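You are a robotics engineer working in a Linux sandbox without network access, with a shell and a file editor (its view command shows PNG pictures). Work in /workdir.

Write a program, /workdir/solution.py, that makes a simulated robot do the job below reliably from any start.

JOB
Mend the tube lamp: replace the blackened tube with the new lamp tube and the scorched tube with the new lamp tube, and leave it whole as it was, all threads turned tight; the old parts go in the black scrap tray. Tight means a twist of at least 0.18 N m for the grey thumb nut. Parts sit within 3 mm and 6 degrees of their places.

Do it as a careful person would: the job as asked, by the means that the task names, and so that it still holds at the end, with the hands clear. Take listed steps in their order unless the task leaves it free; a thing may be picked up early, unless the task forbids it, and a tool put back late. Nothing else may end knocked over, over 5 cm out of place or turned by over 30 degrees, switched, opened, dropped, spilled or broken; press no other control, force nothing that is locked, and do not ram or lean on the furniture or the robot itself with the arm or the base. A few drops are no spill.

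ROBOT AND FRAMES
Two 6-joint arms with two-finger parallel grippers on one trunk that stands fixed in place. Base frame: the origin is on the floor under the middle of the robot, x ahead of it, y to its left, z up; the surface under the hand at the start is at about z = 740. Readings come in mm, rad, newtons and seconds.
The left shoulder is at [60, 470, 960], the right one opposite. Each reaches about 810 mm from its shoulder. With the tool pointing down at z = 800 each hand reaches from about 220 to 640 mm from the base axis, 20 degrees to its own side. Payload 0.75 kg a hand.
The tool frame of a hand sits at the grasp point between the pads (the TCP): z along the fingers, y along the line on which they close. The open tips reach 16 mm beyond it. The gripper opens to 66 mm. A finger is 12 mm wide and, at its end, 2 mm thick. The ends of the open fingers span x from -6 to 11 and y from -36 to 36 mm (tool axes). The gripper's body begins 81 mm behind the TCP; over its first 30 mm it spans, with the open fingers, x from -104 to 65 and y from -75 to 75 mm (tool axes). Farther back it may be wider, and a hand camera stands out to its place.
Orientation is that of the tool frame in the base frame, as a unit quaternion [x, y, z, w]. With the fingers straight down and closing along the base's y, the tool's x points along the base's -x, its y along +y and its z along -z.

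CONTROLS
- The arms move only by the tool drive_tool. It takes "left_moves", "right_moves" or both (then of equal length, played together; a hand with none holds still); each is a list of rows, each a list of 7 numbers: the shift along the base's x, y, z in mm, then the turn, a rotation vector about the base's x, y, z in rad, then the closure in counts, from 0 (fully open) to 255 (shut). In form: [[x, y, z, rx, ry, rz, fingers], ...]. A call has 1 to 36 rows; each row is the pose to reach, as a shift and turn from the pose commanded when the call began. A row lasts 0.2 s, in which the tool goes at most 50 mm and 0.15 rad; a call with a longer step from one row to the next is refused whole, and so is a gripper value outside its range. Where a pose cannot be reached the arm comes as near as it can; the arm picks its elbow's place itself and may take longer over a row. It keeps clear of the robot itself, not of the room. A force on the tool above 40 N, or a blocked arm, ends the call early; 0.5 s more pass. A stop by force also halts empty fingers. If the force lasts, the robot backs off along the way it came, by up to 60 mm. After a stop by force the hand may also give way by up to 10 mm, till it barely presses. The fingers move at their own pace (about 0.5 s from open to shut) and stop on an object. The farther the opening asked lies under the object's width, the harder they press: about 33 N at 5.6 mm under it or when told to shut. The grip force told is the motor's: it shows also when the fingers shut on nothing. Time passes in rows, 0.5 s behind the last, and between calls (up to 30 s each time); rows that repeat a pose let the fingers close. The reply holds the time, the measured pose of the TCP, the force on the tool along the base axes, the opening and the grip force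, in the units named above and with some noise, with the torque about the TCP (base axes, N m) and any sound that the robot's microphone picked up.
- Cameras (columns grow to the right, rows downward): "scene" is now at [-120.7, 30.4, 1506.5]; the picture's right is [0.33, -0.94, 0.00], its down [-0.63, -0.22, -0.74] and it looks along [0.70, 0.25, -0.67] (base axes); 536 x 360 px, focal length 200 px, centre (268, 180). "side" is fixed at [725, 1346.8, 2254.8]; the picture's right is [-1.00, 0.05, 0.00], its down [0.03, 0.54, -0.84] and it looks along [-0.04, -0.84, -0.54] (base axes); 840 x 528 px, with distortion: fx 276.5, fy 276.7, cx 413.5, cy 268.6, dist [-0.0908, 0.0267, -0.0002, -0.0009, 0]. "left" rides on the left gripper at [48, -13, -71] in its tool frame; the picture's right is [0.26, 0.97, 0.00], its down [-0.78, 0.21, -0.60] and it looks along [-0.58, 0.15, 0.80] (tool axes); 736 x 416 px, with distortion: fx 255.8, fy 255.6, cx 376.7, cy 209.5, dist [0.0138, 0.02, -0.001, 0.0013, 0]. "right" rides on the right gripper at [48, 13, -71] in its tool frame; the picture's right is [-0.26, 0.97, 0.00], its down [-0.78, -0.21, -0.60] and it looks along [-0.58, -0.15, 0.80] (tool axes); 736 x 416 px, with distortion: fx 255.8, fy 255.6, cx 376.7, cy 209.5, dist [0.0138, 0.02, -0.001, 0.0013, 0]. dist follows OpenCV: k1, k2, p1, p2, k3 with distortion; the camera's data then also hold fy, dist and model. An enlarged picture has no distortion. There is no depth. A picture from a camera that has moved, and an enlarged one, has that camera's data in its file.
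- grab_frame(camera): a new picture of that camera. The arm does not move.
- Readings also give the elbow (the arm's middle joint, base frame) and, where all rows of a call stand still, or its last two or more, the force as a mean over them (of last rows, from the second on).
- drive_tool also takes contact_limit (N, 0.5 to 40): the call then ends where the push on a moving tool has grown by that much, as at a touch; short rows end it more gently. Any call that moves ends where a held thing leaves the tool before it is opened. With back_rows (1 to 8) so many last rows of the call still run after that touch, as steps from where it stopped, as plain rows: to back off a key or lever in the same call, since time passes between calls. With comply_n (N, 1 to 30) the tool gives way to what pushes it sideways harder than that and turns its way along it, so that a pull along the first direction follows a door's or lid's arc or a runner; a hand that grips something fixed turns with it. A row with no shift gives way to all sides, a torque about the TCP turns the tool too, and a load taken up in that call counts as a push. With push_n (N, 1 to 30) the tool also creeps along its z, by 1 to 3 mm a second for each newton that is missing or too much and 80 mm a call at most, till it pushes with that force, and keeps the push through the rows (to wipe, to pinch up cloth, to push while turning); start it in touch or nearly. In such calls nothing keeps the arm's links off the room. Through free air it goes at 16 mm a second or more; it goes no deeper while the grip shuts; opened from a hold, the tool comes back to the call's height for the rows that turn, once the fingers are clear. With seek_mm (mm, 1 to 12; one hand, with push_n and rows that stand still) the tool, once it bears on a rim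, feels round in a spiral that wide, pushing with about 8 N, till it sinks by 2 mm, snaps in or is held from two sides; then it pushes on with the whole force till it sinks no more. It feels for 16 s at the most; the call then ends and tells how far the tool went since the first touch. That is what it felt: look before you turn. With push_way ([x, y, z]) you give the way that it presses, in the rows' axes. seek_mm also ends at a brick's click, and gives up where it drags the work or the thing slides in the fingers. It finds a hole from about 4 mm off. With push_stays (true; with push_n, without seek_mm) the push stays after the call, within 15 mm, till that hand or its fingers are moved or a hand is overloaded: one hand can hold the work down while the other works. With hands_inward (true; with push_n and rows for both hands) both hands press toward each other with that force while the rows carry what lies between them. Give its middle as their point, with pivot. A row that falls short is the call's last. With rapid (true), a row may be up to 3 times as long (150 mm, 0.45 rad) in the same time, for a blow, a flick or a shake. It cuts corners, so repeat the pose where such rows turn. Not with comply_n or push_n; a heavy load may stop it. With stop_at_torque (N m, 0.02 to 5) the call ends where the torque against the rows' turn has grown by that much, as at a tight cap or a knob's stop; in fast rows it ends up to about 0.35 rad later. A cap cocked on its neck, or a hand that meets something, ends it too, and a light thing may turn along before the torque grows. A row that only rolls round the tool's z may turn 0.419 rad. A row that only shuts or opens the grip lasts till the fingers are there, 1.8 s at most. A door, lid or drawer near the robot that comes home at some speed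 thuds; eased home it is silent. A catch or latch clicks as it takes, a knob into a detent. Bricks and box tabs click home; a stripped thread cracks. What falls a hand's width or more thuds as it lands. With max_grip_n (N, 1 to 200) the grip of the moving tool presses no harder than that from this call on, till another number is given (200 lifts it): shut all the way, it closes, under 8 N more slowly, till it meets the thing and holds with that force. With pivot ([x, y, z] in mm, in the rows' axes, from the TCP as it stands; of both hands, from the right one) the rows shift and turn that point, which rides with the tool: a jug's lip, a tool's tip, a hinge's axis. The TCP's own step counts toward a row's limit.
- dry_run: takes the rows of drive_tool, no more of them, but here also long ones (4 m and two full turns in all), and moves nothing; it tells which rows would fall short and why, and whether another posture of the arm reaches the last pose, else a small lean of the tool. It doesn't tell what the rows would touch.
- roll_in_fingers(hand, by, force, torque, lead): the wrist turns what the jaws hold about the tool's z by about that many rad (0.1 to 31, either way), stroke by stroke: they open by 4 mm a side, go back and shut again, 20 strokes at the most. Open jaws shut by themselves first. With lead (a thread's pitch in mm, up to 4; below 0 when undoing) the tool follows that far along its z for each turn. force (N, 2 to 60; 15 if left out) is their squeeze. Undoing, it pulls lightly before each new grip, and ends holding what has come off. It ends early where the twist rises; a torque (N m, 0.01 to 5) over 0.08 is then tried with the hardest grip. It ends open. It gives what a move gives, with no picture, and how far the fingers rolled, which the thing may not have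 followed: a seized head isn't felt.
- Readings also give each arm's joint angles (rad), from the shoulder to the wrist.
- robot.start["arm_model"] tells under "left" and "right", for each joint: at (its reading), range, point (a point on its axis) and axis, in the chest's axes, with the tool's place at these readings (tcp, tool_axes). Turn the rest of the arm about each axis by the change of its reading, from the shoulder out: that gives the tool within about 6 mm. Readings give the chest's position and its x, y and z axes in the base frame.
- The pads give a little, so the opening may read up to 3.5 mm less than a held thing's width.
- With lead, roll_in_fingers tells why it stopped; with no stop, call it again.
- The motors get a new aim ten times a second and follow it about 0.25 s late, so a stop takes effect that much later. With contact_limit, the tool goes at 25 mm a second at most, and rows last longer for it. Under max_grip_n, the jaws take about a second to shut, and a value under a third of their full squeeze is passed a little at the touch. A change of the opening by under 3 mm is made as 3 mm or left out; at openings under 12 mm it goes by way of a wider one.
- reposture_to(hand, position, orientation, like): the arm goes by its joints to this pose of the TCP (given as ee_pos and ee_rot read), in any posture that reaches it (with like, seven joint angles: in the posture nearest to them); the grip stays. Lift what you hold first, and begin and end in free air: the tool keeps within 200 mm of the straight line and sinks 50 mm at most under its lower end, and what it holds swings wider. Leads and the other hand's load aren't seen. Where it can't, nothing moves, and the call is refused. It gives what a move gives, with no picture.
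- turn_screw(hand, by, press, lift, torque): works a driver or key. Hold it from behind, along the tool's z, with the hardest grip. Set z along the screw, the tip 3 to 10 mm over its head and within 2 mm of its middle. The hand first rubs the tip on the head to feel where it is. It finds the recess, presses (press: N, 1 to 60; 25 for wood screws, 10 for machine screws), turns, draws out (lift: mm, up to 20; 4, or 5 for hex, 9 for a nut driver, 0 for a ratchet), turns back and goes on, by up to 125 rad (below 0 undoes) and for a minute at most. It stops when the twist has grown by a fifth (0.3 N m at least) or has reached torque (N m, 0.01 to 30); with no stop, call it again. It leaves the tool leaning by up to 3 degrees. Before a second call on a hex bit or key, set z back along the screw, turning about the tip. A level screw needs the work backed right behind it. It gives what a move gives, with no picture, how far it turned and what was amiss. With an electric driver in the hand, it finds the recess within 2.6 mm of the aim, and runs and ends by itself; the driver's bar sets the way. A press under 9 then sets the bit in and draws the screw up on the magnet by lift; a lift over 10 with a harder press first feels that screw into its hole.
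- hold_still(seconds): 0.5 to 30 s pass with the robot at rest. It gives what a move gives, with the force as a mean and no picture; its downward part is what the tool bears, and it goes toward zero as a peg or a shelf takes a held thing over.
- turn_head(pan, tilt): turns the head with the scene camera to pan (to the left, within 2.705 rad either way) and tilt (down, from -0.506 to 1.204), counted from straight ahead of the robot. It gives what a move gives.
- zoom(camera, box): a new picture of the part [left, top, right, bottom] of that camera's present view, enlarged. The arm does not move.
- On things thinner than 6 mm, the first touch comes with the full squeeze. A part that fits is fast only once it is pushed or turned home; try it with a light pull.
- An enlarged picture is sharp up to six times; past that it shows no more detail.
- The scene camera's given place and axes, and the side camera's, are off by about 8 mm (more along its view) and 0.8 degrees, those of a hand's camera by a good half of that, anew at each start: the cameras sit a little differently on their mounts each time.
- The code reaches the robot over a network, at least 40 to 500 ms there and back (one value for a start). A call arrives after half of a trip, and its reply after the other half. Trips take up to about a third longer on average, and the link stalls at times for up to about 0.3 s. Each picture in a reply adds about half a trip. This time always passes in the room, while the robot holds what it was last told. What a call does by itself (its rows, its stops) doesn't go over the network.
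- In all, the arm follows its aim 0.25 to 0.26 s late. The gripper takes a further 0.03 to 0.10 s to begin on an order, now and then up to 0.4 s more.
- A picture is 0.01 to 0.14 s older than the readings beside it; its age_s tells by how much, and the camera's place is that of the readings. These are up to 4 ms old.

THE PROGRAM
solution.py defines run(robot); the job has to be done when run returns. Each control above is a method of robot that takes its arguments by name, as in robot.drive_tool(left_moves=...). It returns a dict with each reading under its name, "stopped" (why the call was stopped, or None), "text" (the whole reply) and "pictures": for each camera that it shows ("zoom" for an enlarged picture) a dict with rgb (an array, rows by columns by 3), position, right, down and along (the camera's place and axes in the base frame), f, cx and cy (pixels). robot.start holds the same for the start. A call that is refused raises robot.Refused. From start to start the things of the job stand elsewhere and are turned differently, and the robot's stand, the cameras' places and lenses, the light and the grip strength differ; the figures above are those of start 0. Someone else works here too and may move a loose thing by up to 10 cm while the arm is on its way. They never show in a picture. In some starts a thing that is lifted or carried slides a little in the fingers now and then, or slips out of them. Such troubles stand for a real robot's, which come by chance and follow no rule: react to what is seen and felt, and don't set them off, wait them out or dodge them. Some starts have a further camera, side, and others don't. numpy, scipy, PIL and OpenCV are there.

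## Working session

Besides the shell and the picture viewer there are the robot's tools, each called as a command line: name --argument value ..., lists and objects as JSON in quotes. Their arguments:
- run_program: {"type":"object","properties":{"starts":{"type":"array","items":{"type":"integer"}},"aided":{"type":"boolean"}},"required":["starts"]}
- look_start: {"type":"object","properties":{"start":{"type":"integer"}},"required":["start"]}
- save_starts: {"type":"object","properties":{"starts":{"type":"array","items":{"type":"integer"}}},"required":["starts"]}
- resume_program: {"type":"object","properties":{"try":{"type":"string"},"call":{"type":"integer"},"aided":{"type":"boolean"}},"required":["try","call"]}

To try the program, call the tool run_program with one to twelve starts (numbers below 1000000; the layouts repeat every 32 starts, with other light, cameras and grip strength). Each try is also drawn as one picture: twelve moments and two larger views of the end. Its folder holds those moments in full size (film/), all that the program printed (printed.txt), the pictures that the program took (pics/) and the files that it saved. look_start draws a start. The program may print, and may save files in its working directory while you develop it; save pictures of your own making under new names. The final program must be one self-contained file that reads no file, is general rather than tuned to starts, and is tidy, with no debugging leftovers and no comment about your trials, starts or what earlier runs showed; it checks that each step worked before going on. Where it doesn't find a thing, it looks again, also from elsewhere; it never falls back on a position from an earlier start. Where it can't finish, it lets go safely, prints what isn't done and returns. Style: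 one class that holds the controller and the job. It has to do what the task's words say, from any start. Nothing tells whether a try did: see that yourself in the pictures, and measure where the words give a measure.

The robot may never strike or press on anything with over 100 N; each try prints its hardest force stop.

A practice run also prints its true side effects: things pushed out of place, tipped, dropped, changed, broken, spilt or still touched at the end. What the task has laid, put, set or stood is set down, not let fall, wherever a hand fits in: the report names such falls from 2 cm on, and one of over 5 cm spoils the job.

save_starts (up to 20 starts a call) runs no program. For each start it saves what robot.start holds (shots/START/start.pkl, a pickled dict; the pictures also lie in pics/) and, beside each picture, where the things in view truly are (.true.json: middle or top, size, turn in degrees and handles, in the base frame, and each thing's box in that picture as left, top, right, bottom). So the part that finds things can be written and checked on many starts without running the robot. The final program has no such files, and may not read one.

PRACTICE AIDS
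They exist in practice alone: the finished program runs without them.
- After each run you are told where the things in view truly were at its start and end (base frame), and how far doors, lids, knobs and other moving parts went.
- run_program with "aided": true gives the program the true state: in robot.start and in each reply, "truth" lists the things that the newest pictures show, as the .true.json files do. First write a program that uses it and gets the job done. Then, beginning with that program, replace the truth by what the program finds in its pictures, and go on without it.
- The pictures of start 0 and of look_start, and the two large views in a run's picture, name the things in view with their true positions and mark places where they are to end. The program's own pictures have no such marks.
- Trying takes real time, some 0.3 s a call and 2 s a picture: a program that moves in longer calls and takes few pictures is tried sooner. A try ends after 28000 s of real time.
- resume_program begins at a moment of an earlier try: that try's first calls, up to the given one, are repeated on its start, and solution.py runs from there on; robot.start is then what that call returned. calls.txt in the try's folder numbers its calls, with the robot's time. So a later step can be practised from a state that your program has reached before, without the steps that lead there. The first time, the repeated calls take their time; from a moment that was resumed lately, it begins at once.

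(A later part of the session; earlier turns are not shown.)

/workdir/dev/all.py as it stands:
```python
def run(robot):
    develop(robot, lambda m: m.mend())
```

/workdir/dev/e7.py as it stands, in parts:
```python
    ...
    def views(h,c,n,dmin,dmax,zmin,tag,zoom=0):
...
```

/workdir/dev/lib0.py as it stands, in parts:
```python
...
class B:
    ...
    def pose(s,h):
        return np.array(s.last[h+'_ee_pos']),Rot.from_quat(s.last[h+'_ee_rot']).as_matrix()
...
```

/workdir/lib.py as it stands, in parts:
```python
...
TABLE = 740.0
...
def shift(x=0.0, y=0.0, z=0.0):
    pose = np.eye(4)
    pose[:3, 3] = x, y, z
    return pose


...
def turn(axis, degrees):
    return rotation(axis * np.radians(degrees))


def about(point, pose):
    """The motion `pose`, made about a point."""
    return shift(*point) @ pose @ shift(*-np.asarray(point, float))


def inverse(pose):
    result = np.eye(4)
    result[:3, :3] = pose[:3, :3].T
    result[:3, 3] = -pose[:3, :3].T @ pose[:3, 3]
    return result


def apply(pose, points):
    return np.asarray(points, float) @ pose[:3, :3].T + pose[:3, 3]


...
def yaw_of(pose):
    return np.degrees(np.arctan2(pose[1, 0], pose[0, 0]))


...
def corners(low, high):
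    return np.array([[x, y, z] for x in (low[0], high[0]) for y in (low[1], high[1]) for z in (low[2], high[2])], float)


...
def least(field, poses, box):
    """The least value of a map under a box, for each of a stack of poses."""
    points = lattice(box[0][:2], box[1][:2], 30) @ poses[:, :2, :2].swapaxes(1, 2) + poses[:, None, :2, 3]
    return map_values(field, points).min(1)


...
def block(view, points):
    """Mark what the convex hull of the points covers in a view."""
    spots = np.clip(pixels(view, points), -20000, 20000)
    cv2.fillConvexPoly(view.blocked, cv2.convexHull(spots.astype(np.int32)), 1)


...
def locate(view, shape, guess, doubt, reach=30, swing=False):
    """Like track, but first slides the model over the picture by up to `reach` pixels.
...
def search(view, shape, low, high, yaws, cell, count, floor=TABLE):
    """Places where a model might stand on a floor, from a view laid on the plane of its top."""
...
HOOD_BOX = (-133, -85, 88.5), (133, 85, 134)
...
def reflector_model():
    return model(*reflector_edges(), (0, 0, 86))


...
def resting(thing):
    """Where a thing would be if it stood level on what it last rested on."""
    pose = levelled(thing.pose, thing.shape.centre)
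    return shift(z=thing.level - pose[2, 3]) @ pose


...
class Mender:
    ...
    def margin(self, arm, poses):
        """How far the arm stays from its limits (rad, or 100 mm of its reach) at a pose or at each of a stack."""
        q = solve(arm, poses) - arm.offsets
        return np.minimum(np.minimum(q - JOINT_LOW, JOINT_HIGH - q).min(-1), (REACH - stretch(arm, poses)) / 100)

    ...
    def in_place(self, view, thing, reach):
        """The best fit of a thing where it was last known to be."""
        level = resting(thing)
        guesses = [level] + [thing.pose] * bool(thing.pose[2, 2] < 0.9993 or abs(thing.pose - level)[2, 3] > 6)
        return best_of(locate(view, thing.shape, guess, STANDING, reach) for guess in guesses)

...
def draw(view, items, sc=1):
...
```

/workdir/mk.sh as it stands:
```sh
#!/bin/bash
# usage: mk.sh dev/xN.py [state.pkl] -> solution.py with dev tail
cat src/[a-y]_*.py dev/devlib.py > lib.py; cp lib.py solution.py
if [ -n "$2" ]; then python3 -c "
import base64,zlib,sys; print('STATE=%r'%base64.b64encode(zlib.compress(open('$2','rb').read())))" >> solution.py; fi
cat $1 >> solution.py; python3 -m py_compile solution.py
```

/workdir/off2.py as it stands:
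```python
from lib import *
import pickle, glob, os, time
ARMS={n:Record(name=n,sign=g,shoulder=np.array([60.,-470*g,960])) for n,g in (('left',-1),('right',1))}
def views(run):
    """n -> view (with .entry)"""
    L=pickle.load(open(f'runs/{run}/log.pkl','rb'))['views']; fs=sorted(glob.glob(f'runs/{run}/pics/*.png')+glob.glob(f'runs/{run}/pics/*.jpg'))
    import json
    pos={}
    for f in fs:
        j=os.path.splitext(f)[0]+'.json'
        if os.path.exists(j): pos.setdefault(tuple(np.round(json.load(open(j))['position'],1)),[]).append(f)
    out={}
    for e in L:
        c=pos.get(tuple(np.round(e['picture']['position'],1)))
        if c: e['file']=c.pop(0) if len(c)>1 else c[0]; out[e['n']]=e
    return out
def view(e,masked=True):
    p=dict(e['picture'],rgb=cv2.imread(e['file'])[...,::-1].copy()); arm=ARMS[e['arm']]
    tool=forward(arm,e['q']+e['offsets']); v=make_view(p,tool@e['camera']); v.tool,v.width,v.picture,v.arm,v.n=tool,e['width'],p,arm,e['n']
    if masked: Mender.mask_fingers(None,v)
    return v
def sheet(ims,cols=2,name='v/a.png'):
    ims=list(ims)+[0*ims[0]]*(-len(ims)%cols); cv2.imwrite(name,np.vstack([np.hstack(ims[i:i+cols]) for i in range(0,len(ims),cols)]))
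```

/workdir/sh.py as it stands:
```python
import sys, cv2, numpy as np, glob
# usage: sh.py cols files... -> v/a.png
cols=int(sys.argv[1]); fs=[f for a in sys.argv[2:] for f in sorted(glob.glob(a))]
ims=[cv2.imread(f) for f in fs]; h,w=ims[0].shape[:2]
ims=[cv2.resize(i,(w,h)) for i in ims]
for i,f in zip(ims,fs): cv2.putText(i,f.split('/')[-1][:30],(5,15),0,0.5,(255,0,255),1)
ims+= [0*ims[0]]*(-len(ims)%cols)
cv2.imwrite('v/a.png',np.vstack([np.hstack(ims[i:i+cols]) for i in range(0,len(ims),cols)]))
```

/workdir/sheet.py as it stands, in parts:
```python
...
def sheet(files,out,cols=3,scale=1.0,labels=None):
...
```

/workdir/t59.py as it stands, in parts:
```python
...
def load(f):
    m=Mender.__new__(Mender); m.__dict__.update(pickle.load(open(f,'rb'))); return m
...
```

```bash
cd /workdir && sed -n 1,258p src/a_geo.py | sed -n '1,30p;95,258p'
```

```text
"""Mend the tube lamp. Lengths are in mm, angles in rad unless a name says degrees."""
from functools import partial
from itertools import product
from types import SimpleNamespace as Record

import cv2
import numpy as np
from scipy.optimize import least_squares
from scipy.spatial import KDTree
from scipy.spatial.transform import Rotation

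X, Y, Z = np.eye(3)
ZERO = np.zeros(3)
TABLE = 740.0
PAD, TIPS = np.array([1.7, 0, 9]), np.array([[-1.3, 0, 16], [8.3, 0, 16]])


# ---------------------------------------------------------------- geometry

def shift(x=0.0, y=0.0, z=0.0):
    pose = np.eye(4)
    pose[:3, 3] = x, y, z
    return pose


def rotation(vector):
    pose = np.eye(4)
    pose[:3, :3] = cv2.Rodrigues(np.array(vector, float))[0]
    return pose

    pad, low = apply(pose, PAD), apply(pose, TIPS)[:, 2].min()
    return shift(*(np.asarray(point) - [pad[0], pad[1], low])) @ pose


def between_pads(held):
    """A thing's pose in the tool frame once the fingers have centred and squared it."""
    k = abs(held[1, :3]).argmax()
    held = about(PAD, rotation(np.cross(held[:3, k], Y * np.sign(held[1, k])))) @ held
    return shift(y=-held[1, 3]) @ held


def lattice(low, high, pitch):
    """Points that fill a box."""
    ticks = (np.linspace(a, b, int((b - a) / pitch) + 2) for a, b in zip(low, high))
    return np.stack(np.meshgrid(*ticks), -1).reshape(-1, len(low))


def shortlist(costs):
    """Some indices by rising cost, close together among the cheapest and ever farther apart."""
    return np.argsort(costs)[np.unique(np.geomspace(1, len(costs), 30).astype(int)) - 1] if len(costs) else []


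def bell(offsets, width):
    return np.exp(-0.5 * (offsets ** 2).sum(-1) / width ** 2)


def ease(count):
    return (1 - np.cos(np.pi * np.arange(1, count + 1) / count)) / 2


# ---------------------------------------------------------------- the arms

UPPER, OFFSET, FOREARM, WRIST, REACH = 300.0, 59.7, 300.0, 199.7, 603.0
JOINTS = [0, 1, 3, 4, 5, 6]
STIFFNESS = np.array([62.0, 300, 300, 60, 160, 9])
JOINT_LOW = np.array([-2.6, -1.4, 0.40, -1.9, 0.25, -2.97])
JOINT_HIGH = np.array([2.6, 1.17, 2.90, 1.9, 2.13, 2.97])
JOINT_END = 3.0
HAND_BOXES = (((-29, -45, -70), (27, 45, -35)), ((-30, -78, -97), (30, 78, -70)), ((30, -36, -100), (65, 36, -62)),
              ((-104, -35, -140), (-30, 35, -85)), ((-36, -42, -240), (36, 42, -97)))
HAND_POINTS = np.concatenate([lattice(*box, 22) for box in HAND_BOXES])


def chain(arm, q):
    """The frames of the six joints and of the tool."""
    frames = [shift(*arm.shoulder) @ rotation(arm.sign * q[0] * Z)]
    for step, axis, angle in ((shift(), Y, q[1]), (shift(OFFSET, 0, UPPER), Y, q[2]),
                              (shift(z=FOREARM), arm.sign * Z, q[3]), (shift(), Y, q[4]),
                              (shift(), arm.sign * Z, q[5]), (shift(z=WRIST), Z, 0.0)):
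        frames.append(frames[-1] @ step @ rotation(axis * angle))
    return frames


def forward(arm, q):
    return chain(arm, q)[-1]


def jacobian(arm, q):
    frames = chain(arm, q)
    roll = arm.sign * Z
    axes = [f[:3, :3] @ a for f, a in zip(frames, (roll, Y, Y, roll, Y, roll))]
    return np.array([np.r_[np.cross(a, frames[-1][:3, 3] - f[:3, 3]), a]
                     for f, a in zip(frames, axes)]).T


def solve(arm, pose):
    """Joint angles for a tool pose, or for a stack of poses; one too far away gives a straight elbow."""
    wrist = pose[..., :3, 3] - WRIST * pose[..., :3, 2] - arm.shoulder
    azimuth = np.arctan2(wrist[..., 1], wrist[..., 0])
    upper, kink = np.hypot(OFFSET, UPPER), np.arctan2(OFFSET, UPPER)
    elbow = np.arccos(np.clip(((wrist ** 2).sum(-1) - upper ** 2 - FOREARM ** 2) / (2 * upper * FOREARM), -1, 1))
    lift = (np.arctan2(np.hypot(wrist[..., 0], wrist[..., 1]), wrist[..., 2])
            - np.arctan2(FOREARM * np.sin(elbow), upper + FOREARM * np.cos(elbow)))
    forearm = Rotation.from_euler("ZY", np.stack([azimuth, lift + elbow], -1)).as_matrix()
    m = np.moveaxis(forearm.swapaxes(-1, -2) @ pose[..., :3, :3], (-2, -1), (0, 1))
    return np.stack([arm.sign * azimuth, lift - kink, elbow + kink, arm.sign * np.arctan2(m[1, 2], m[0, 2]),
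                     np.arccos(np.clip(m[2, 2], -1, 1)), arm.sign * np.arctan2(m[2, 1], -m[2, 0])], -1)


def gravity(q):
    """Levers of the arm's own weight at each joint, in m."""
    fore = np.sin(q[1] + q[2])
    grip = fore * np.cos(q[4]) + np.cos(q[1] + q[2]) * np.sin(q[4]) * np.cos(q[3])
    elbow = 0.3 * fore + 0.07 * grip
    return np.array([0, 0.3 * np.sin(q[1]) + 0.06 * np.cos(q[1]) + elbow * 0.7, elbow,
                     0.3 * fore * np.sin(q[4]) * np.sin(q[3]), 0.3 * grip, 0])


def hand_points(poses):
    poses = np.array(poses)
    return HAND_POINTS @ poses[:, :3, :3].swapaxes(1, 2) + poses[:, None, :3, 3]


def hand_gaps(poses, others):
    """How far a hand at each of a stack of poses stays from one at any of the other poses, up to 60 mm."""
    distances, _ = KDTree(hand_points(others).reshape(-1, 3)).query(hand_points(poses), distance_upper_bound=60)
    return np.minimum(distances.min(1), 60)


def facing(arm, poses):
    """The poses' places, turned about the vertical so that their x points away from the arm's shoulder."""
    outward = unit((poses[..., :3, 3] - arm.shoulder) * [1, 1, 0])
    result = poses.copy()
    result[..., :3, :3] = np.stack([outward, np.cross(Z, outward), 0 * outward + Z], -1)
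    return result


def waist_lever(arm, poses, ways):
    """The lever that a push at a pose has about the arm's first joint, which is the softest."""
    return abs(np.cross(poses[..., :3, 3] - arm.shoulder, ways)[..., 2])


def stretch(arm, poses):
    """The wrist's distance from the shoulder."""
    return np.linalg.norm(poses[..., :3, 3] - WRIST * poses[..., :3, 2] - arm.shoulder, axis=-1)


def within_reach(arm, pose):
    """The pose, drawn in level toward the shoulder as far as the arm's length demands."""
    wrist = apply(pose, -WRIST * Z) - arm.shoulder
    excess = norm(wrist[:2]) - np.sqrt(max((REACH - 4) ** 2 - wrist[2] ** 2, 0))
    return shift(*-max(excess, 0) * unit(wrist[:2])) @ pose


# ---------------------------------------------------------------- the map of the table

MAP_LOW, MAP_HIGH, MAP_CELL = np.array([150.0, -750.0]), np.array([900.0, 950.0]), 5.0
MAP_POINTS = np.dstack([*np.meshgrid(*(np.arange(a, b, MAP_CELL) for a, b in zip(MAP_LOW, MAP_HIGH))),
                        np.full(((MAP_HIGH - MAP_LOW) / MAP_CELL).astype(int)[::-1], TABLE)])


def corners(low, high):
    return np.array([[x, y, z] for x in (low[0], high[0]) for y in (low[1], high[1]) for z in (low[2], high[2])], float)


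def footprint(pose, box, grow=0.0):
    cells = (apply(pose, corners(*np.array(box) + [[-grow], [grow]]))[:, :2] - MAP_LOW) / MAP_CELL
    covered = np.zeros(MAP_POINTS.shape[:2], np.uint8)
    return cv2.fillConvexPoly(covered, cv2.convexHull(cells.round().astype(np.int32)), 1) > 0


def depths(region):
    """How far each cell lies inside a region of the map; below zero outside it."""
    inside = np.pad(region, 1).astype(np.uint8)
    distance = cv2.distanceTransform(inside, cv2.DIST_L2, 5) - cv2.distanceTransform(1 - inside, cv2.DIST_L2, 5)
    return distance[1:-1, 1:-1] * MAP_CELL


def map_values(field, points):
    cells = np.clip(((points[..., :2] - MAP_LOW) / MAP_CELL).round().astype(int), 0, np.array(field.shape[::-1]) - 1)
    return field[cells[..., 1], cells[..., 0]]


def least(field, poses, box):
    """The least value of a map under a box, for each of a stack of poses."""
    points = lattice(box[0][:2], box[1][:2], 30) @ poses[:, :2, :2].swapaxes(1, 2) + poses[:, None, :2, 3]
    return map_values(field, points).min(1)


def arrange(points, yaws):
    """A stack of level poses: each of the points with each of the yaws."""
    poses = np.repeat([turn(Z, yaw) for yaw in yaws], len(points), 0)
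    poses[:, :3, 3] = np.tile(points, (len(yaws), 1))
    return poses
```

```bash
cd /workdir && ./mk.sh dev/all.py && cat > t70.py <<'E'
from t59 import *
seen=set()
for f in sorted(glob.glob('runs/04[024]_start*/state_arrange_bench.pkl'),reverse=True):
    st=int(f.split('start')[1].split('/')[0])
    if st%32 in seen: continue
    seen.add(st%32)
    m=load(f); s='%3d L%2d'%(st,st%32)
    for p in (m.hood,m.reflector):
        if p.place is None: s+=' | on hood'; continue
        room=np.min([m.room(m.lamp),m.from_clutter],0)
        moves=np.array([shift(*(d*np.array([np.cos(a),np.sin(a),0])))@p.place for a in np.radians(range(0,360,15)) for d in (60,80,100)])
        free=(least(room,moves,p.box)>0)&(least(m.from_edge,moves,p.box)>-20)
        atlamp=np.array([m.margin(a,resting(m.lamp)@g) for a in m.arms for g in p.grips])>0
        M=np.array([m.margin(a,moves@g) for a in m.arms for g in p.grips])
        ok=(M[atlamp]>0).any(0); anyg=(M>0).any(0)
        s+=' | %s %4.0f free %2d bad %2d (nogrip %2d)'%(p.place[:2,3].round(),yaw_of(p.place),free.sum(),(free&~ok).sum(),(free&~anyg).sum())
    print(s)
E
./py t70.py
```

```text
243 L19 | [600. 360.] -120 free 18 bad  2 (nogrip  2) | [ 620. -240.]  -90 free 22 bad 10 (nogrip 10)
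225 L 1 | [ 320. -190.] -100 free  4 bad  0 (nogrip  0) | [ 580. -150.] -160 free  9 bad  0 (nogrip  0)
220 L28 | [ 360. -130.]    0 free 18 bad  3 (nogrip  0) | [ 590. -140.]  -90 free 12 bad  7 (nogrip  7)
219 L27 | [ 700. -370.] -150 free 10 bad 10 (nogrip 10) | [580. 320.] -180 free  5 bad  0 (nogrip  0)
215 L23 | [ 700. -360.] -150 free 13 bad 12 (nogrip 12) | [610. 360.] -110 free  8 bad  1 (nogrip  1)
214 L22 | [ 660. -260.] -110 free 30 bad 27 (nogrip 27) | [420. 360.]  170 free 18 bad  0 (nogrip  0)
213 L21 | [360. -90.]  170 free 11 bad  0 (nogrip  0) | on hood
210 L18 | [ 630. -310.] -100 free 37 bad 23 (nogrip 23) | on hood
203 L11 | [690. 320.] -150 free  5 bad  5 (nogrip  5) | on hood
202 L10 | [ 670. -390.] -120 free 15 bad 13 (nogrip 13) | [ 560. -170.] -120 free  1 bad  0 (nogrip  0)
201 L 9 | [470. 370.]  170 free 12 bad  0 (nogrip  0) | on hood
200 L 8 | [480. 300.]  150 free  7 bad  0 (nogrip  0) | [ 310. -230.]  -90 free  6 bad  0 (nogrip  0)
199 L 7 | [500. 240.]  150 free 28 bad  0 (nogrip  0) | [ 310. -280.]  -90 free  9 bad  0 (nogrip  0)
191 L31 | [ 380. -220.]  160 free 12 bad  0 (nogrip  0) | on hood
190 L30 | [510. 340.]  170 free 40 bad  0 (nogrip  0) | on hood
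186 L26 | [ 640. -310.] -100 free 29 bad 24 (nogrip 24) | [500. 300.]  160 free 12 bad  0 (nogrip  0)
185 L25 | [430. 400.]  -10 free 24 bad  0 (nogrip  0) | on hood
177 L17 | [ 620. -330.] -100 free 12 bad 11 (nogrip 11) | [420. 330.]    0 free 10 bad  0 (nogrip  0)
176 L16 | [410. 440.]   10 free 12 bad  0 (nogrip  0) | on hood
175 L15 | [440. 360.]  -10 free  6 bad  0 (nogrip  0) | [ 710. -300.] -150 free 28 bad 21 (nogrip 21)
174 L14 | [550. 410.]   20 free 16 bad  0 (nogrip  0) | on hood
173 L13 | [650. 250.] -160 free  6 bad  4 (nogrip  4) | on hood
172 L12 | [550. 350.] -110 free 11 bad  0 (nogrip  0) | on hood
165 L 5 | [560. 290.]  -10 free  6 bad  0 (nogrip  0) | on hood
160 L 0 | [500. 320.]  -20 free 36 bad  0 (nogrip  0) | [670. 470.]  160 free 21 bad  0 (nogrip  0)
```

```bash
cd /workdir && for t in hood reflector; do echo $t; grep -hE " fix $t share" runs/04[0-6]_start*/out.txt | awk '{print int($6*20)/20}' | sort -n | uniq -c | tr '\n' ';'; echo; done; grep -hE " find (hood|reflector|scrap)" runs/04[0-6]_start*/out.txt | grep -v scrap | cut -c1-110; grep -hE " find scrap" runs/044_start213/out.txt | cut -c1-130; ./py sh.py 2 runs/044_start210/d0620_* runs/044_start210/d0638_* runs/044_start210/d0657_* runs/044_start210/d0663_*
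```

```text
hood
      2 0.35;      1 0.5;      1 0.75;      1 0.8;      6 0.85;     23 0.9;     63 0.95;      9 1;
reflector
      3 0.45;      1 0.5;      3 0.55;      1 0.7;      5 0.8;     25 0.85;     39 0.9;     73 0.95;      6 1;
  [246] l find hood share 0.96 sup 143 sc 77 cov 0.79 sp 0.4 moved [ 72.6 -10.6 -43.5] [8.3 2.6 0.1]
  [657] r find reflector share 0.85 sup 89 sc 53 cov 0.73 sp 1.4 moved [168.4 189.6  63.1] [-1.2 -4.9 19.1]
  [663] r find reflector share 0.88 sup 74 sc 45 cov 0.83 sp 1.6 moved [19.2 12.8 -0.8] [-5.1 -2.3 -1. ]
  [669] r find reflector share 0.86 sup 72 sc 42 cov 0.80 sp 1.6 moved [1.4 1.3 0.2] [0.2 0.3 0.1]
  [589] r find hood share 0.62 sup 111 sc 47 cov 0.70 sp 0.8 moved [-68.1  64.3   0.1] [ 0.2  0.1 -0.5]
  [591] r find hood share 0.70 sup 108 sc 51 cov 0.60 sp 1.4 moved [-68.3  61.7   3. ] [-0.4 -0.2 -0.3]
  [593] r find hood share 0.79 sup 104 sc 62 cov 0.61 sp 0.9 moved [-68.4  64.6  -0.8] [ 0.3 -0.1 -0.6]
  [309] r find scrap tray share 1.00 sup 49 sc 46 cov 0.49 sp 2.0 moved [-0.1 -1.1 -0.5] [-0.   0.   0.4]
  [311] r find scrap tray share 0.99 sup 45 sc 43 cov 0.49 sp 1.9 moved [-1.  -1.6 -0.2] [-0.   0.   0.4]
  [313] r find scrap tray share 1.00 sup 44 sc 40 cov 0.41 sp 1.3 moved [-5.5 -4.8 -0.1] [-0.   0.   0.1]
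  [315] r find scrap tray share 1.00 sup 52 sc 47 cov 0.49 sp 0.7 moved [-4.5 -3.8 -0.8] [-0.1 -0.1  0.3]
  [324] r find scrap tray share 1.00 sup 47 sc 45 cov 0.50 sp 2.1 moved [-0.5 -1.4 -0.1] [ 0.  -0.   0.3]
  [326] r find scrap tray share 0.98 sup 38 sc 37 cov 0.45 sp 1.8 moved [-1.7 -1.8 -0.3] [-0.   0.   0.4]
  [328] r find scrap tray share 1.00 sup 45 sc 42 cov 0.45 sp 1.2 moved [-5.4 -5.  -0.2] [-0.  -0.   0.1]
  [330] r find scrap tray share 0.95 sup 33 sc 30 cov 0.45 sp 1.2 moved [-2.2 -4.2 -0.3] [0.1 0.1 0.9]
  [339] r find scrap tray share 1.00 sup 43 sc 42 cov 0.50 sp 1.9 moved [-0.7 -1.5 -0.2] [-0.   0.   0.2]
  [341] r find scrap tray share 0.99 sup 34 sc 35 cov 0.44 sp 1.7 moved [-1.4 -2.1 -0.3] [-0.   0.   0.3]
  [343] r find scrap tray share 1.00 sup 49 sc 43 cov 0.52 sp 0.8 moved [-3.9 -3.8 -3.2] [-0.2 -0.   0.3]
  [355] r find scrap tray share 1.00 sup 74 sc 62 cov 1.00 sp 0.5 moved [ 2.2  1.1 -0.6] [ 0.2  0.  -0. ]
  [469] r find scrap tray share 1.00 sup 49 sc 46 cov 0.49 sp 1.9 moved [1.6 1.8 3.5] [0.1 0.  0.1]
  [471] r find scrap tray share 1.00 sup 46 sc 45 cov 0.50 sp 2.0 moved [0.1 2.3 3.8] [ 0.1 -0.   0.1]
  [473] r find scrap tray share 1.00 sup 45 sc 42 cov 0.42 sp 1.3 moved [-3.  -2.6  3.6] [ 0.  -0.  -0.2]
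  [475] r find scrap tray share 1.00 sup 54 sc 50 cov 0.52 sp 0.7 moved [-2.7 -1.2  2.9] [-0.  -0.1 -0. ]
  [488] r find scrap tray share 0.99 sup 91 sc 75 cov 0.98 sp 0.4 moved [ 2.7  1.7 -2.9] [0.1 0.1 0.1]
```

View /workdir/v/a.png

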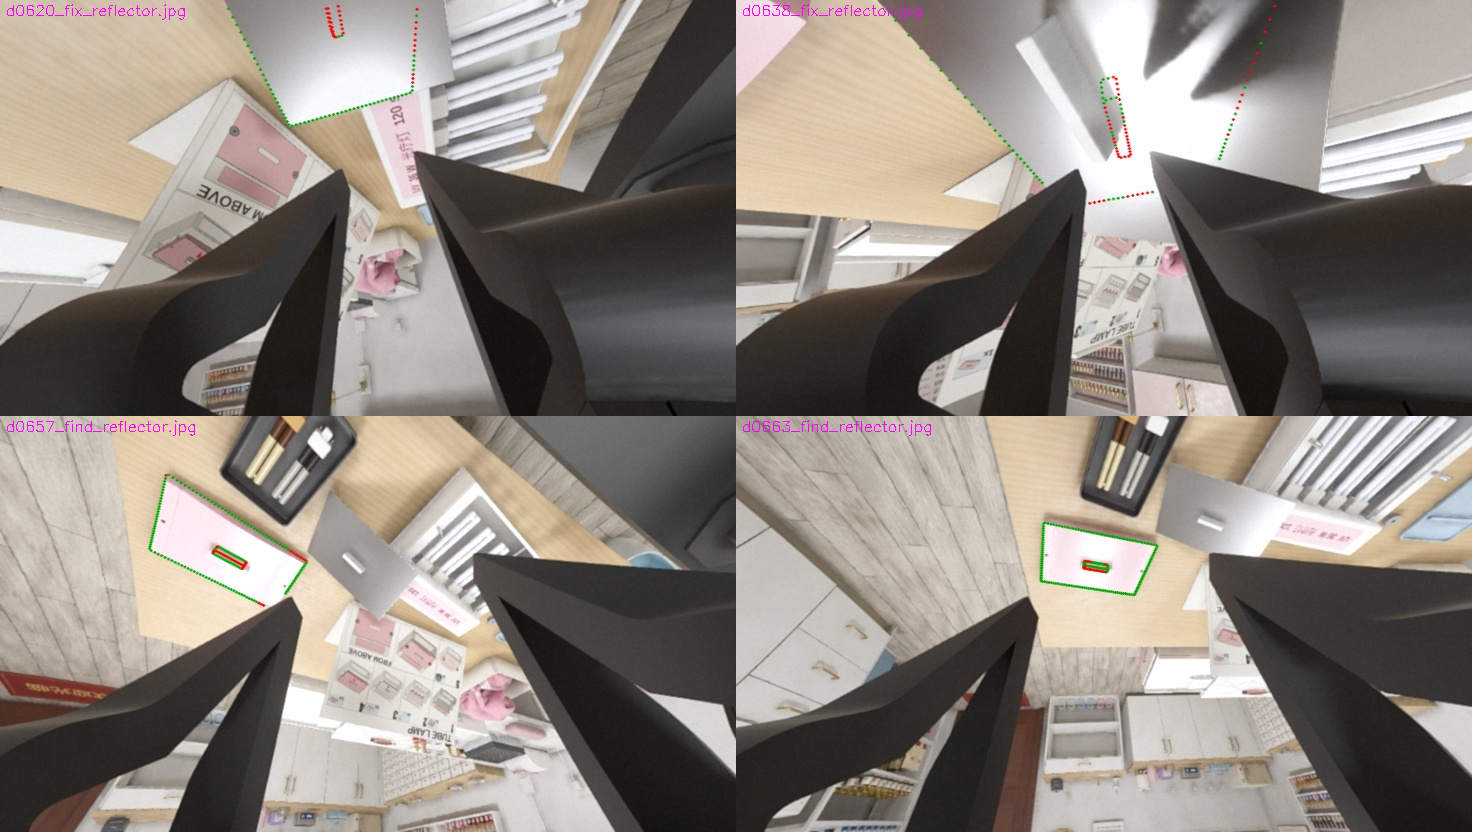

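```bash
cd /workdir && cat > t71.py <<'E'
from t59 import *
V=views('044_start210'); m=load('runs/044_start210/state_change_tubes.pkl')
mv=[e for e in pickle.load(open('runs/044_start210/log.pkl','rb'))['moves']]
e=V[620]; v=view(e); p=v.pose@e['items'][0][1]; print('first fit', apply(p,[0,0,86]), yaw_of(p))
thing=m.reflector; shape=reflector_model()
fall=apply(p,[0,0,86])[:2]-(p[:2,:2]@[4.3,24.9]); yaw0=yaw_of(p)+9.4; print(fall,yaw0)
ims=[]
for n in (657,663,669,620):
    v=view(V[n]); t=time.time()
    h=Mender.in_place(m,v,m.hood,12); print('hood',round(h.share,2),h.score)
    block(v,apply(m.hood.pose,corners(*HOOD_BOX)))
    yaws=yaw0+np.arange(-60,61,5.); fits=[]; pivot=np.r_[fall,TABLE+60]
    for heading,angle in product(range(0,360,45),(22,42)):
        slope=about(pivot,turn(apply(turn(Z,heading),X),angle))
        tv=Record(**{**vars(v),'pose':inverse(slope)@v.pose})
        for g in search(tv,shape,fall-120,fall+120,yaws,3.3,2,pivot[2]-shape.centre[2]):
            f=locate(v,shape,slope@g,(15,15,20,8,8,5),15); f.tag=(heading,angle); fits.append(f)
    fits.sort(key=lambda f:-f.score)
    print(n,'t',round(time.time()-t,1))
    for f in fits[:5]: print('  ',f.tag,'%.2f %.0f %.2f'%(f.share,f.score,f.cover),apply(f.pose,[0,0,79]),'tilt %.0f yaw %.0f'%(np.degrees(np.arccos(f.pose[2,2])),yaw_of(f.pose)),f.spread)
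    ims.append(draw(v,[(shape,fits[0].pose)]))
sheet(ims)
E
./py t71.py
```

```text
first fit [474.4 -53.9 795.4] -111.27555667092696
[453. -41.] -101.87555667092695
hood 0.9 86.17426308975543
657 t 9.7
   (0, 22) 0.97 53 0.97 [478.1 -81.1 807. ] tilt 36 yaw -92 [1.  2.1 3.  0.7 1.  0.6]
   (0, 42) 0.92 53 0.91 [479.  -82.2 805.1] tilt 36 yaw -91 [1.1 2.2 3.1 0.7 1.  0.6]
   (0, 22) 0.89 45 0.90 [485.1 -78.6 794.8] tilt 33 yaw -93 [1.  2.4 3.6 0.9 1.1 0.7]
   (0, 42) 0.79 36 0.75 [494.1 -88.4 767.9] tilt 43 yaw -87 [2.3 2.4 4.3 1.  1.  0.6]
   (45, 22) 0.68 32 0.64 [341.9 -68.4 808. ] tilt 25 yaw -98 [0.7 0.9 1.8 0.7 1.2 0.6]
hood 0.71 45.540495538267
663 t 9.5
   (0, 42) 0.99 51 0.84 [477.1 -84.  808. ] tilt 36 yaw -91 [0.6 1.7 3.  0.9 1.6 0.7]
   (0, 22) 0.98 50 0.83 [477.6 -82.9 807. ] tilt 35 yaw -92 [0.6 1.5 2.8 0.9 1.6 0.7]
   (315, 22) 0.75 31 0.63 [483.5 -81.5 805.4] tilt 32 yaw -93 [0.9 1.  3.  1.7 2.7 0.7]
   (45, 22) 0.64 30 0.41 [355.9  57.4 841. ] tilt 23 yaw -95 [1.7 2.1 3.9 0.8 0.9 0.5]
   (45, 22) 0.70 29 0.44 [352.8  45.5 848.8] tilt 21 yaw -99 [1.6 1.7 3.6 0.8 0.8 0.5]
hood 0.82 54.646476384593434
669 t 7.4
   (0, 42) 0.98 55 0.88 [476.8 -84.9 808.6] tilt 36 yaw -91 [0.6 1.4 2.5 0.8 1.4 0.6]
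   (0, 22) 0.97 55 0.87 [477.  -84.3 808.3] tilt 35 yaw -92 [0.6 1.3 2.4 0.8 1.4 0.6]
   (45, 22) 0.96 51 0.87 [477.4 -83.8 807.9] tilt 34 yaw -92 [0.6 1.3 2.3 0.8 1.4 0.6]
   (315, 22) 0.75 33 0.46 [361.6  74.7 800.9] tilt 13 yaw -97 [2.5 0.7 5.  1.2 0.9 0.4]
   (270, 42) 0.73 31 0.59 [476.1 -83.9 807.6] tilt 48 yaw -99 [1.4 2.1 4.2 1.  1.1 0.6]
hood 0.0 0.0
620 t 8.7
   (90, 22) 0.64 34 0.47 [356.   78.4 815.5] tilt 25 yaw -102 [0.9 0.3 0.8 0.6 0.4 0.3]
   (90, 22) 0.67 33 0.49 [356.5  75.6 817. ] tilt 24 yaw -100 [0.9 0.3 0.8 0.5 0.4 0.3]
   (135, 22) 0.83 30 0.26 [322.7  -0.1 816. ] tilt 21 yaw -90 [1.5 0.4 1.3 0.4 0.5 0.4]
   (225, 22) 0.60 24 0.52 [495.8  35.5 814.8] tilt 19 yaw -100 [0.8 0.3 0.6 0.6 0.3 0.3]
   (135, 22) 0.62 23 0.26 [344.7   5.9 814. ] tilt 19 yaw -87 [1.5 0.4 1.2 0.4 0.5 0.4]
```

```bash
cd /workdir && cat > t72.py <<'E'
import glob,re,sys
for f in sorted(glob.glob(sys.argv[1])):
    L=open(f).read().split('\n'); cur=None
    for l in L:
        m=re.search(r'grasped (\w+)',l)
        if m: what=m.group(1)
        m=re.search(r'(\w) lead \[(.*?)\]',l)
        if m:
            if cur: print(cur,'-- blocked')
            cur='%s %s %s'%(f[5:8]+f[14:17],what[:4],m.group(1))
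        m=re.search(r' way \[(.*?)\] \[(.*?)\]',l)
        if m and cur: cur+=' |'+' '.join(m.group(1).split())
        m=re.search(r' sits \[(.*?)\] \[(.*?)\]',l)
        if m and cur: cur+=' S '+' '.join(m.group(1).split())+' / '+' '.join(m.group(2).split()[:2])
        m=re.search(r'TRUTH sits .*\[\(\[(.*?)\], .*, (\d+)\)',l)
        if m and cur: print(cur,'T',m.group(1).replace('.0',''),m.group(2)); cur=None
    if cur: print(cur)
E
python3 t72.py 'runs/04[2-6]_start*/out.txt' | grep refl;  python3 t72.py 'runs/04[2-6]_start*/out.txt' | grep hood
```

```text
042185 refl l |0.2 0.8 5.8 |-0.6 1.3 3.8 |-0.8 0.9 2.6 |-0.3 -1.7 1.9 |0.8 -0.9 -0.4 S 0.5 -0.2 -0.3 / -0.2 -1.6 T 0, -33, 20 0
042186 refl l |0.9 1.2 5.3 |-2. 1. 5.6 |-1.7 1.5 2.6 |-0.5 -1.7 2.4 |0.6 -1.3 -0.7 S -0.2 -0.1 -0.1 / 0.2 -0.6 T 1, -34, 20 0
042190 refl l |1.6 0.7 4.7 |-1.6 0.9 3.8 |-1.5 0.9 0.7 |-1.5 -1.3 2.3 |0.4 -1.1 -0.8 S 0.4 1.6 0.9 / -1. -1. T 0, -31, 20 0
042191 refl r |1. 0.6 5. |-1.3 1.1 4.8 |-1.1 -0. 1.9 |1.3 -0.7 1.2 |-0.5 -0.6 -1. S -1.4 -0.9 0.3 / -0.2 0.9 T -1, -34, 20 0
042199 refl r |1.8 0.8 5. |-1.8 0.8 5.2 |-1. -0.1 3.6 |-1. -1.3 2.6 |-1.2 -0.8 -0.8 S -2.1 -0.7 -1.4 / -1. 0.1 T -0, -34, 20 0
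043211 refl r |1.6 0.4 5. |-1.7 -0.2 4.7 |-1.3 -0.3 3. |0.6 -1.3 1.6 |-1.6 -1. -0.7 S -0.6 -0.8 0.3 / -0.1 1.2 T -2, -34, 20 0
044200 refl r |1.3 0.3 5.3 |-1.7 -0.4 5.1 |-1.2 -0.3 2.4 |1. -1.2 1.6 |0.2 -1.3 -0.6 S -2.7 -0.1 -2.5 / -1.6 0. T 0, -35, 20 0
044201 refl l |1.2 1.6 5.3 |-1.7 1.7 5.9 |-1.2 1.7 2.3 |0.1 -1.6 2.8 |0.8 -1. -0.9 S -0.2 -1. -0.1 / 0.3 -0.5 T 1, -34, 20 0
044203 refl l |1.5 0.7 5.8 |-1.7 0.9 5.2 |-1.7 1.1 1.8 |-1.4 -1.1 2.9 |-0.8 -0.9 -0.4 S 0.3 1.4 0.1 / 0.1 -0.3 T -0, -32, 20 0
044210 refl r |1.9 -0.2 3.2 |0.7 0.7 3.1 |0.6 1.3 2.7 |0.5 -1.1 2.7 |0.7 -1.8 -0.9 S 2.3 -2.4 0. / 1.8 -3. T 6, -35, 20 5
044213 refl l |0.3 1.3 5.4 |-2.6 2.1 5.5 |-2.1 2.6 2.4 |-0.6 -0.9 2.3 |-0.6 -0.6 -0.7 S 0.8 0.3 0.1 / -0.3 1.3 T 1, -33, 20 0
044214 refl l |1.1 0.4 5.5 |-1.8 0.9 4.5 |-1.6 0.8 2. |-1.2 -1.3 1.8 |-0.6 -1. -0.5 S -0.7 -1. -0.2 / 0.4 -0.5 T -0, -34, 20 0
044215 refl l |0.3 0.7 5.4 |-0.5 -0.1 2.8 |-0.7 1.2 1.8 |-0.1 -0.6 2.8 |0.1 -0.4 -0.4 S -0.3 -0.8 0.6 / -0.1 -1.3 T -1, -33, 20 0
044219 refl l |0.8 1.4 8.2 -- blocked
044219 refl l |0.3 0.8 6.1 |-0. 0.9 5.6 |-0.1 2.2 5.3 |0.1 -0. 5.2 |1.8 0.8 5.1 -- blocked
044219 refl l |-0.3 0.1 3.5 |-0.9 0.3 4.6 |-1.1 1.3 3.4 |-0.5 -1.7 2.2 |0.9 -1.5 0.6 S 0.5 0.9 0.4 / -0.3 1.5 T 2, -32, 20 0
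044225 refl r |0.6 0.4 5.4 |-1.8 -1.3 4.6 |-2.3 -0.9 3.8 |-0.7 -2.3 4.2 |-1.4 -1.9 2.2 S -0.1 -2.2 4. / -0.6 -0.5 T -0, -34, 23 2
044225 refl r |0.6 1.7 5.4 |-2.2 -1.1 5.2 |-1.7 -0.8 3.4 |-0. -1.2 1.6 |-0.8 -0.8 -0.6 S -0.9 -0.8 -0.1 / 0.1 1.3 T -0, -34, 20 0
044243 refl r |0.2 1.4 5.2 |-1.9 1.4 5.1 |-1.2 -0.4 2.7 |-0.4 -1.3 2.2 |-0.7 -0.8 -0.9 S -0.5 -0.4 -0.2 / -0. -0.2 T 0, -34, 20 0
046220 refl r |1.2 0.3 3.4 |-2.2 -0.6 4.7 |-2.6 -0.5 3.2 |-1.8 -0.9 2.8 |-0.5 -0.8 -0.7 S -0.1 -0.5 -0.1 / 0.2 1. T 1, -34, 20 0
042185 hood l |-0.1 -0.3 25.8 |1.2 -0.8 13.8 |-0.9 0.2 1.2 S -0.8 -0.2 0.8 / 0.4 -0.1 T 0, -33, 52 0
042186 hood r |0.5 -0.1 20.2 |0.4 -0.6 10.5 |-1.5 0.1 -0.1 S -2.4 0.1 -0.2 / 0.3 -0.3 T -1, -33, 52 0
042190 hood l |-0.1 -1.2 22.4 |-0.7 -1.6 10.8 |-0.6 -1. -0.7 S -0.9 -0.7 0.2 / 0. -0.3 T 0, -32, 52 0
042191 hood r |1.3 0.8 21.1 |1.2 0.6 12.5 |-0.7 1. 0.1 S -1.2 0.2 -0.1 / 0.1 -0.4 T -0, -33, 52 0
042199 hood l |-0.2 -0.2 23.7 |-0.1 0.2 13.6 |0.7 0.5 0. S -0.1 -0.9 0. / -0. -0.1 T -1, -34, 52 0
044200 hood l |-1.1 -0.5 26.3 |-2.6 0.2 12.1 |0.3 0.3 -0.1 S -0.2 -0.6 0. / -0.1 -0.3 T 1, -34, 52 0
044201 hood l |1.6 -0.5 30.6 -- blocked
044201 hood l |0.6 -0.7 24.7 |1.8 -0.7 19.5 -- blocked
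044201 hood l |-1.9 -3.9 22.4 |-1.8 -2.9 12.7 |-1.9 -2.7 9.3 -- blocked
044201 hood l |1.5 0.7 30.5 -- blocked
044201 hood l |0.9 0.2 30.8 -- blocked
044201 hood l |0.8 -0.2 30.9 -- blocked
044201 hood l |0.6 -1.1 30.6 -- blocked
044201 hood l |1.7 0.2 30.7 -- blocked
044201 hood l |-1.2 -1. 22.5 |-0.8 -1.5 12.5 |-0.3 -0.5 -0.2 S 1. 1.4 1. / 0.5 -0.4 T 1, -34, 52 0
044203 hood l |0.4 0.8 30.2 -- blocked
044203 hood l |-0.8 0.5 30.1 -- blocked
044203 hood l |-1.9 -0.3 25. |-5. -1. 19. -- blocked
044203 hood l |-0. -2. 24.1 |0.5 -2.6 13.5 |-0.1 -1.9 9.1 -- blocked
044203 hood l |-0.9 2.1 30. -- blocked
044203 hood l |-2.6 0.5 30. -- blocked
044203 hood l |0.2 1.8 30.2 -- blocked
044203 hood l |0.4 2.2 30. -- blocked
044203 hood l |1.5 1.4 30.1 -- blocked
044203 hood l |-0.3 -0.6 21.7 |-0.1 0.4 14.3 |-1.4 0.9 -0.9 S -0.4 0.5 0. / 0.1 0. T -1, -33, 52 0
044213 hood l |-0.2 0.2 23.3 |-0.4 -0.5 13.8 |-0.5 1. -0.4 S 0.7 1.1 0.1 / -0.1 0.1 T 1, -32, 52 0
044214 hood r |-1.3 -0.3 27.6 |-4.4 -0.1 20.6 -- blocked
044214 hood r |2.3 0.3 20.5 |1.3 0.5 11.8 |0.3 0.9 -0.2 S -0.7 0.7 -0.1 / 0.1 -0.4 T -1, -33, 52 0
044219 hood r |-0.4 -1.2 21.5 |-0.7 -0.7 14.4 |-2.2 0. -0.2 S -2.8 0.1 0.1 / 0.3 -0.3 T -0, -33, 52 0
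044225 hood r |1.2 0.3 21.1 |1. -0.3 10.9 |-1.1 0.7 -0.6 S -1.8 0.5 -0.5 / 0.4 -0.2 T -1, -32, 52 0
044243 hood l |1.8 -1. 25.3 |3.1 -0.4 19.7 -- blocked
044243 hood l |-3.8 -2.3 21.2 |-4.1 -2.4 11.6 |-4.7 -2.5 -0.2 S -3.6 -3.8 -1.2 / 0.4 -0.1 T 0, -33, 52 0
046220 hood r |-2.9 -0.4 26.4 |-5.9 -0.8 20.1 -- blocked
046220 hood r |2. -2.2 21.1 |1. -2. 20.7 -- blocked
046220 hood r |-2.2 0.4 31.8 -- blocked
046220 hood r |-0.7 -0.7 29.1 -- blocked
046220 hood r |-1.8 1.8 30.8 -- blocked
046220 hood r |-2.9 -0.3 30.7 -- blocked
046220 hood r |0.1 -0. 20. |-0.4 0.1 12.4 |-1.4 0.5 -0.1 S -1.1 0. -0.4 / 0.2 -0.3 T 1, -34, 52 0
```

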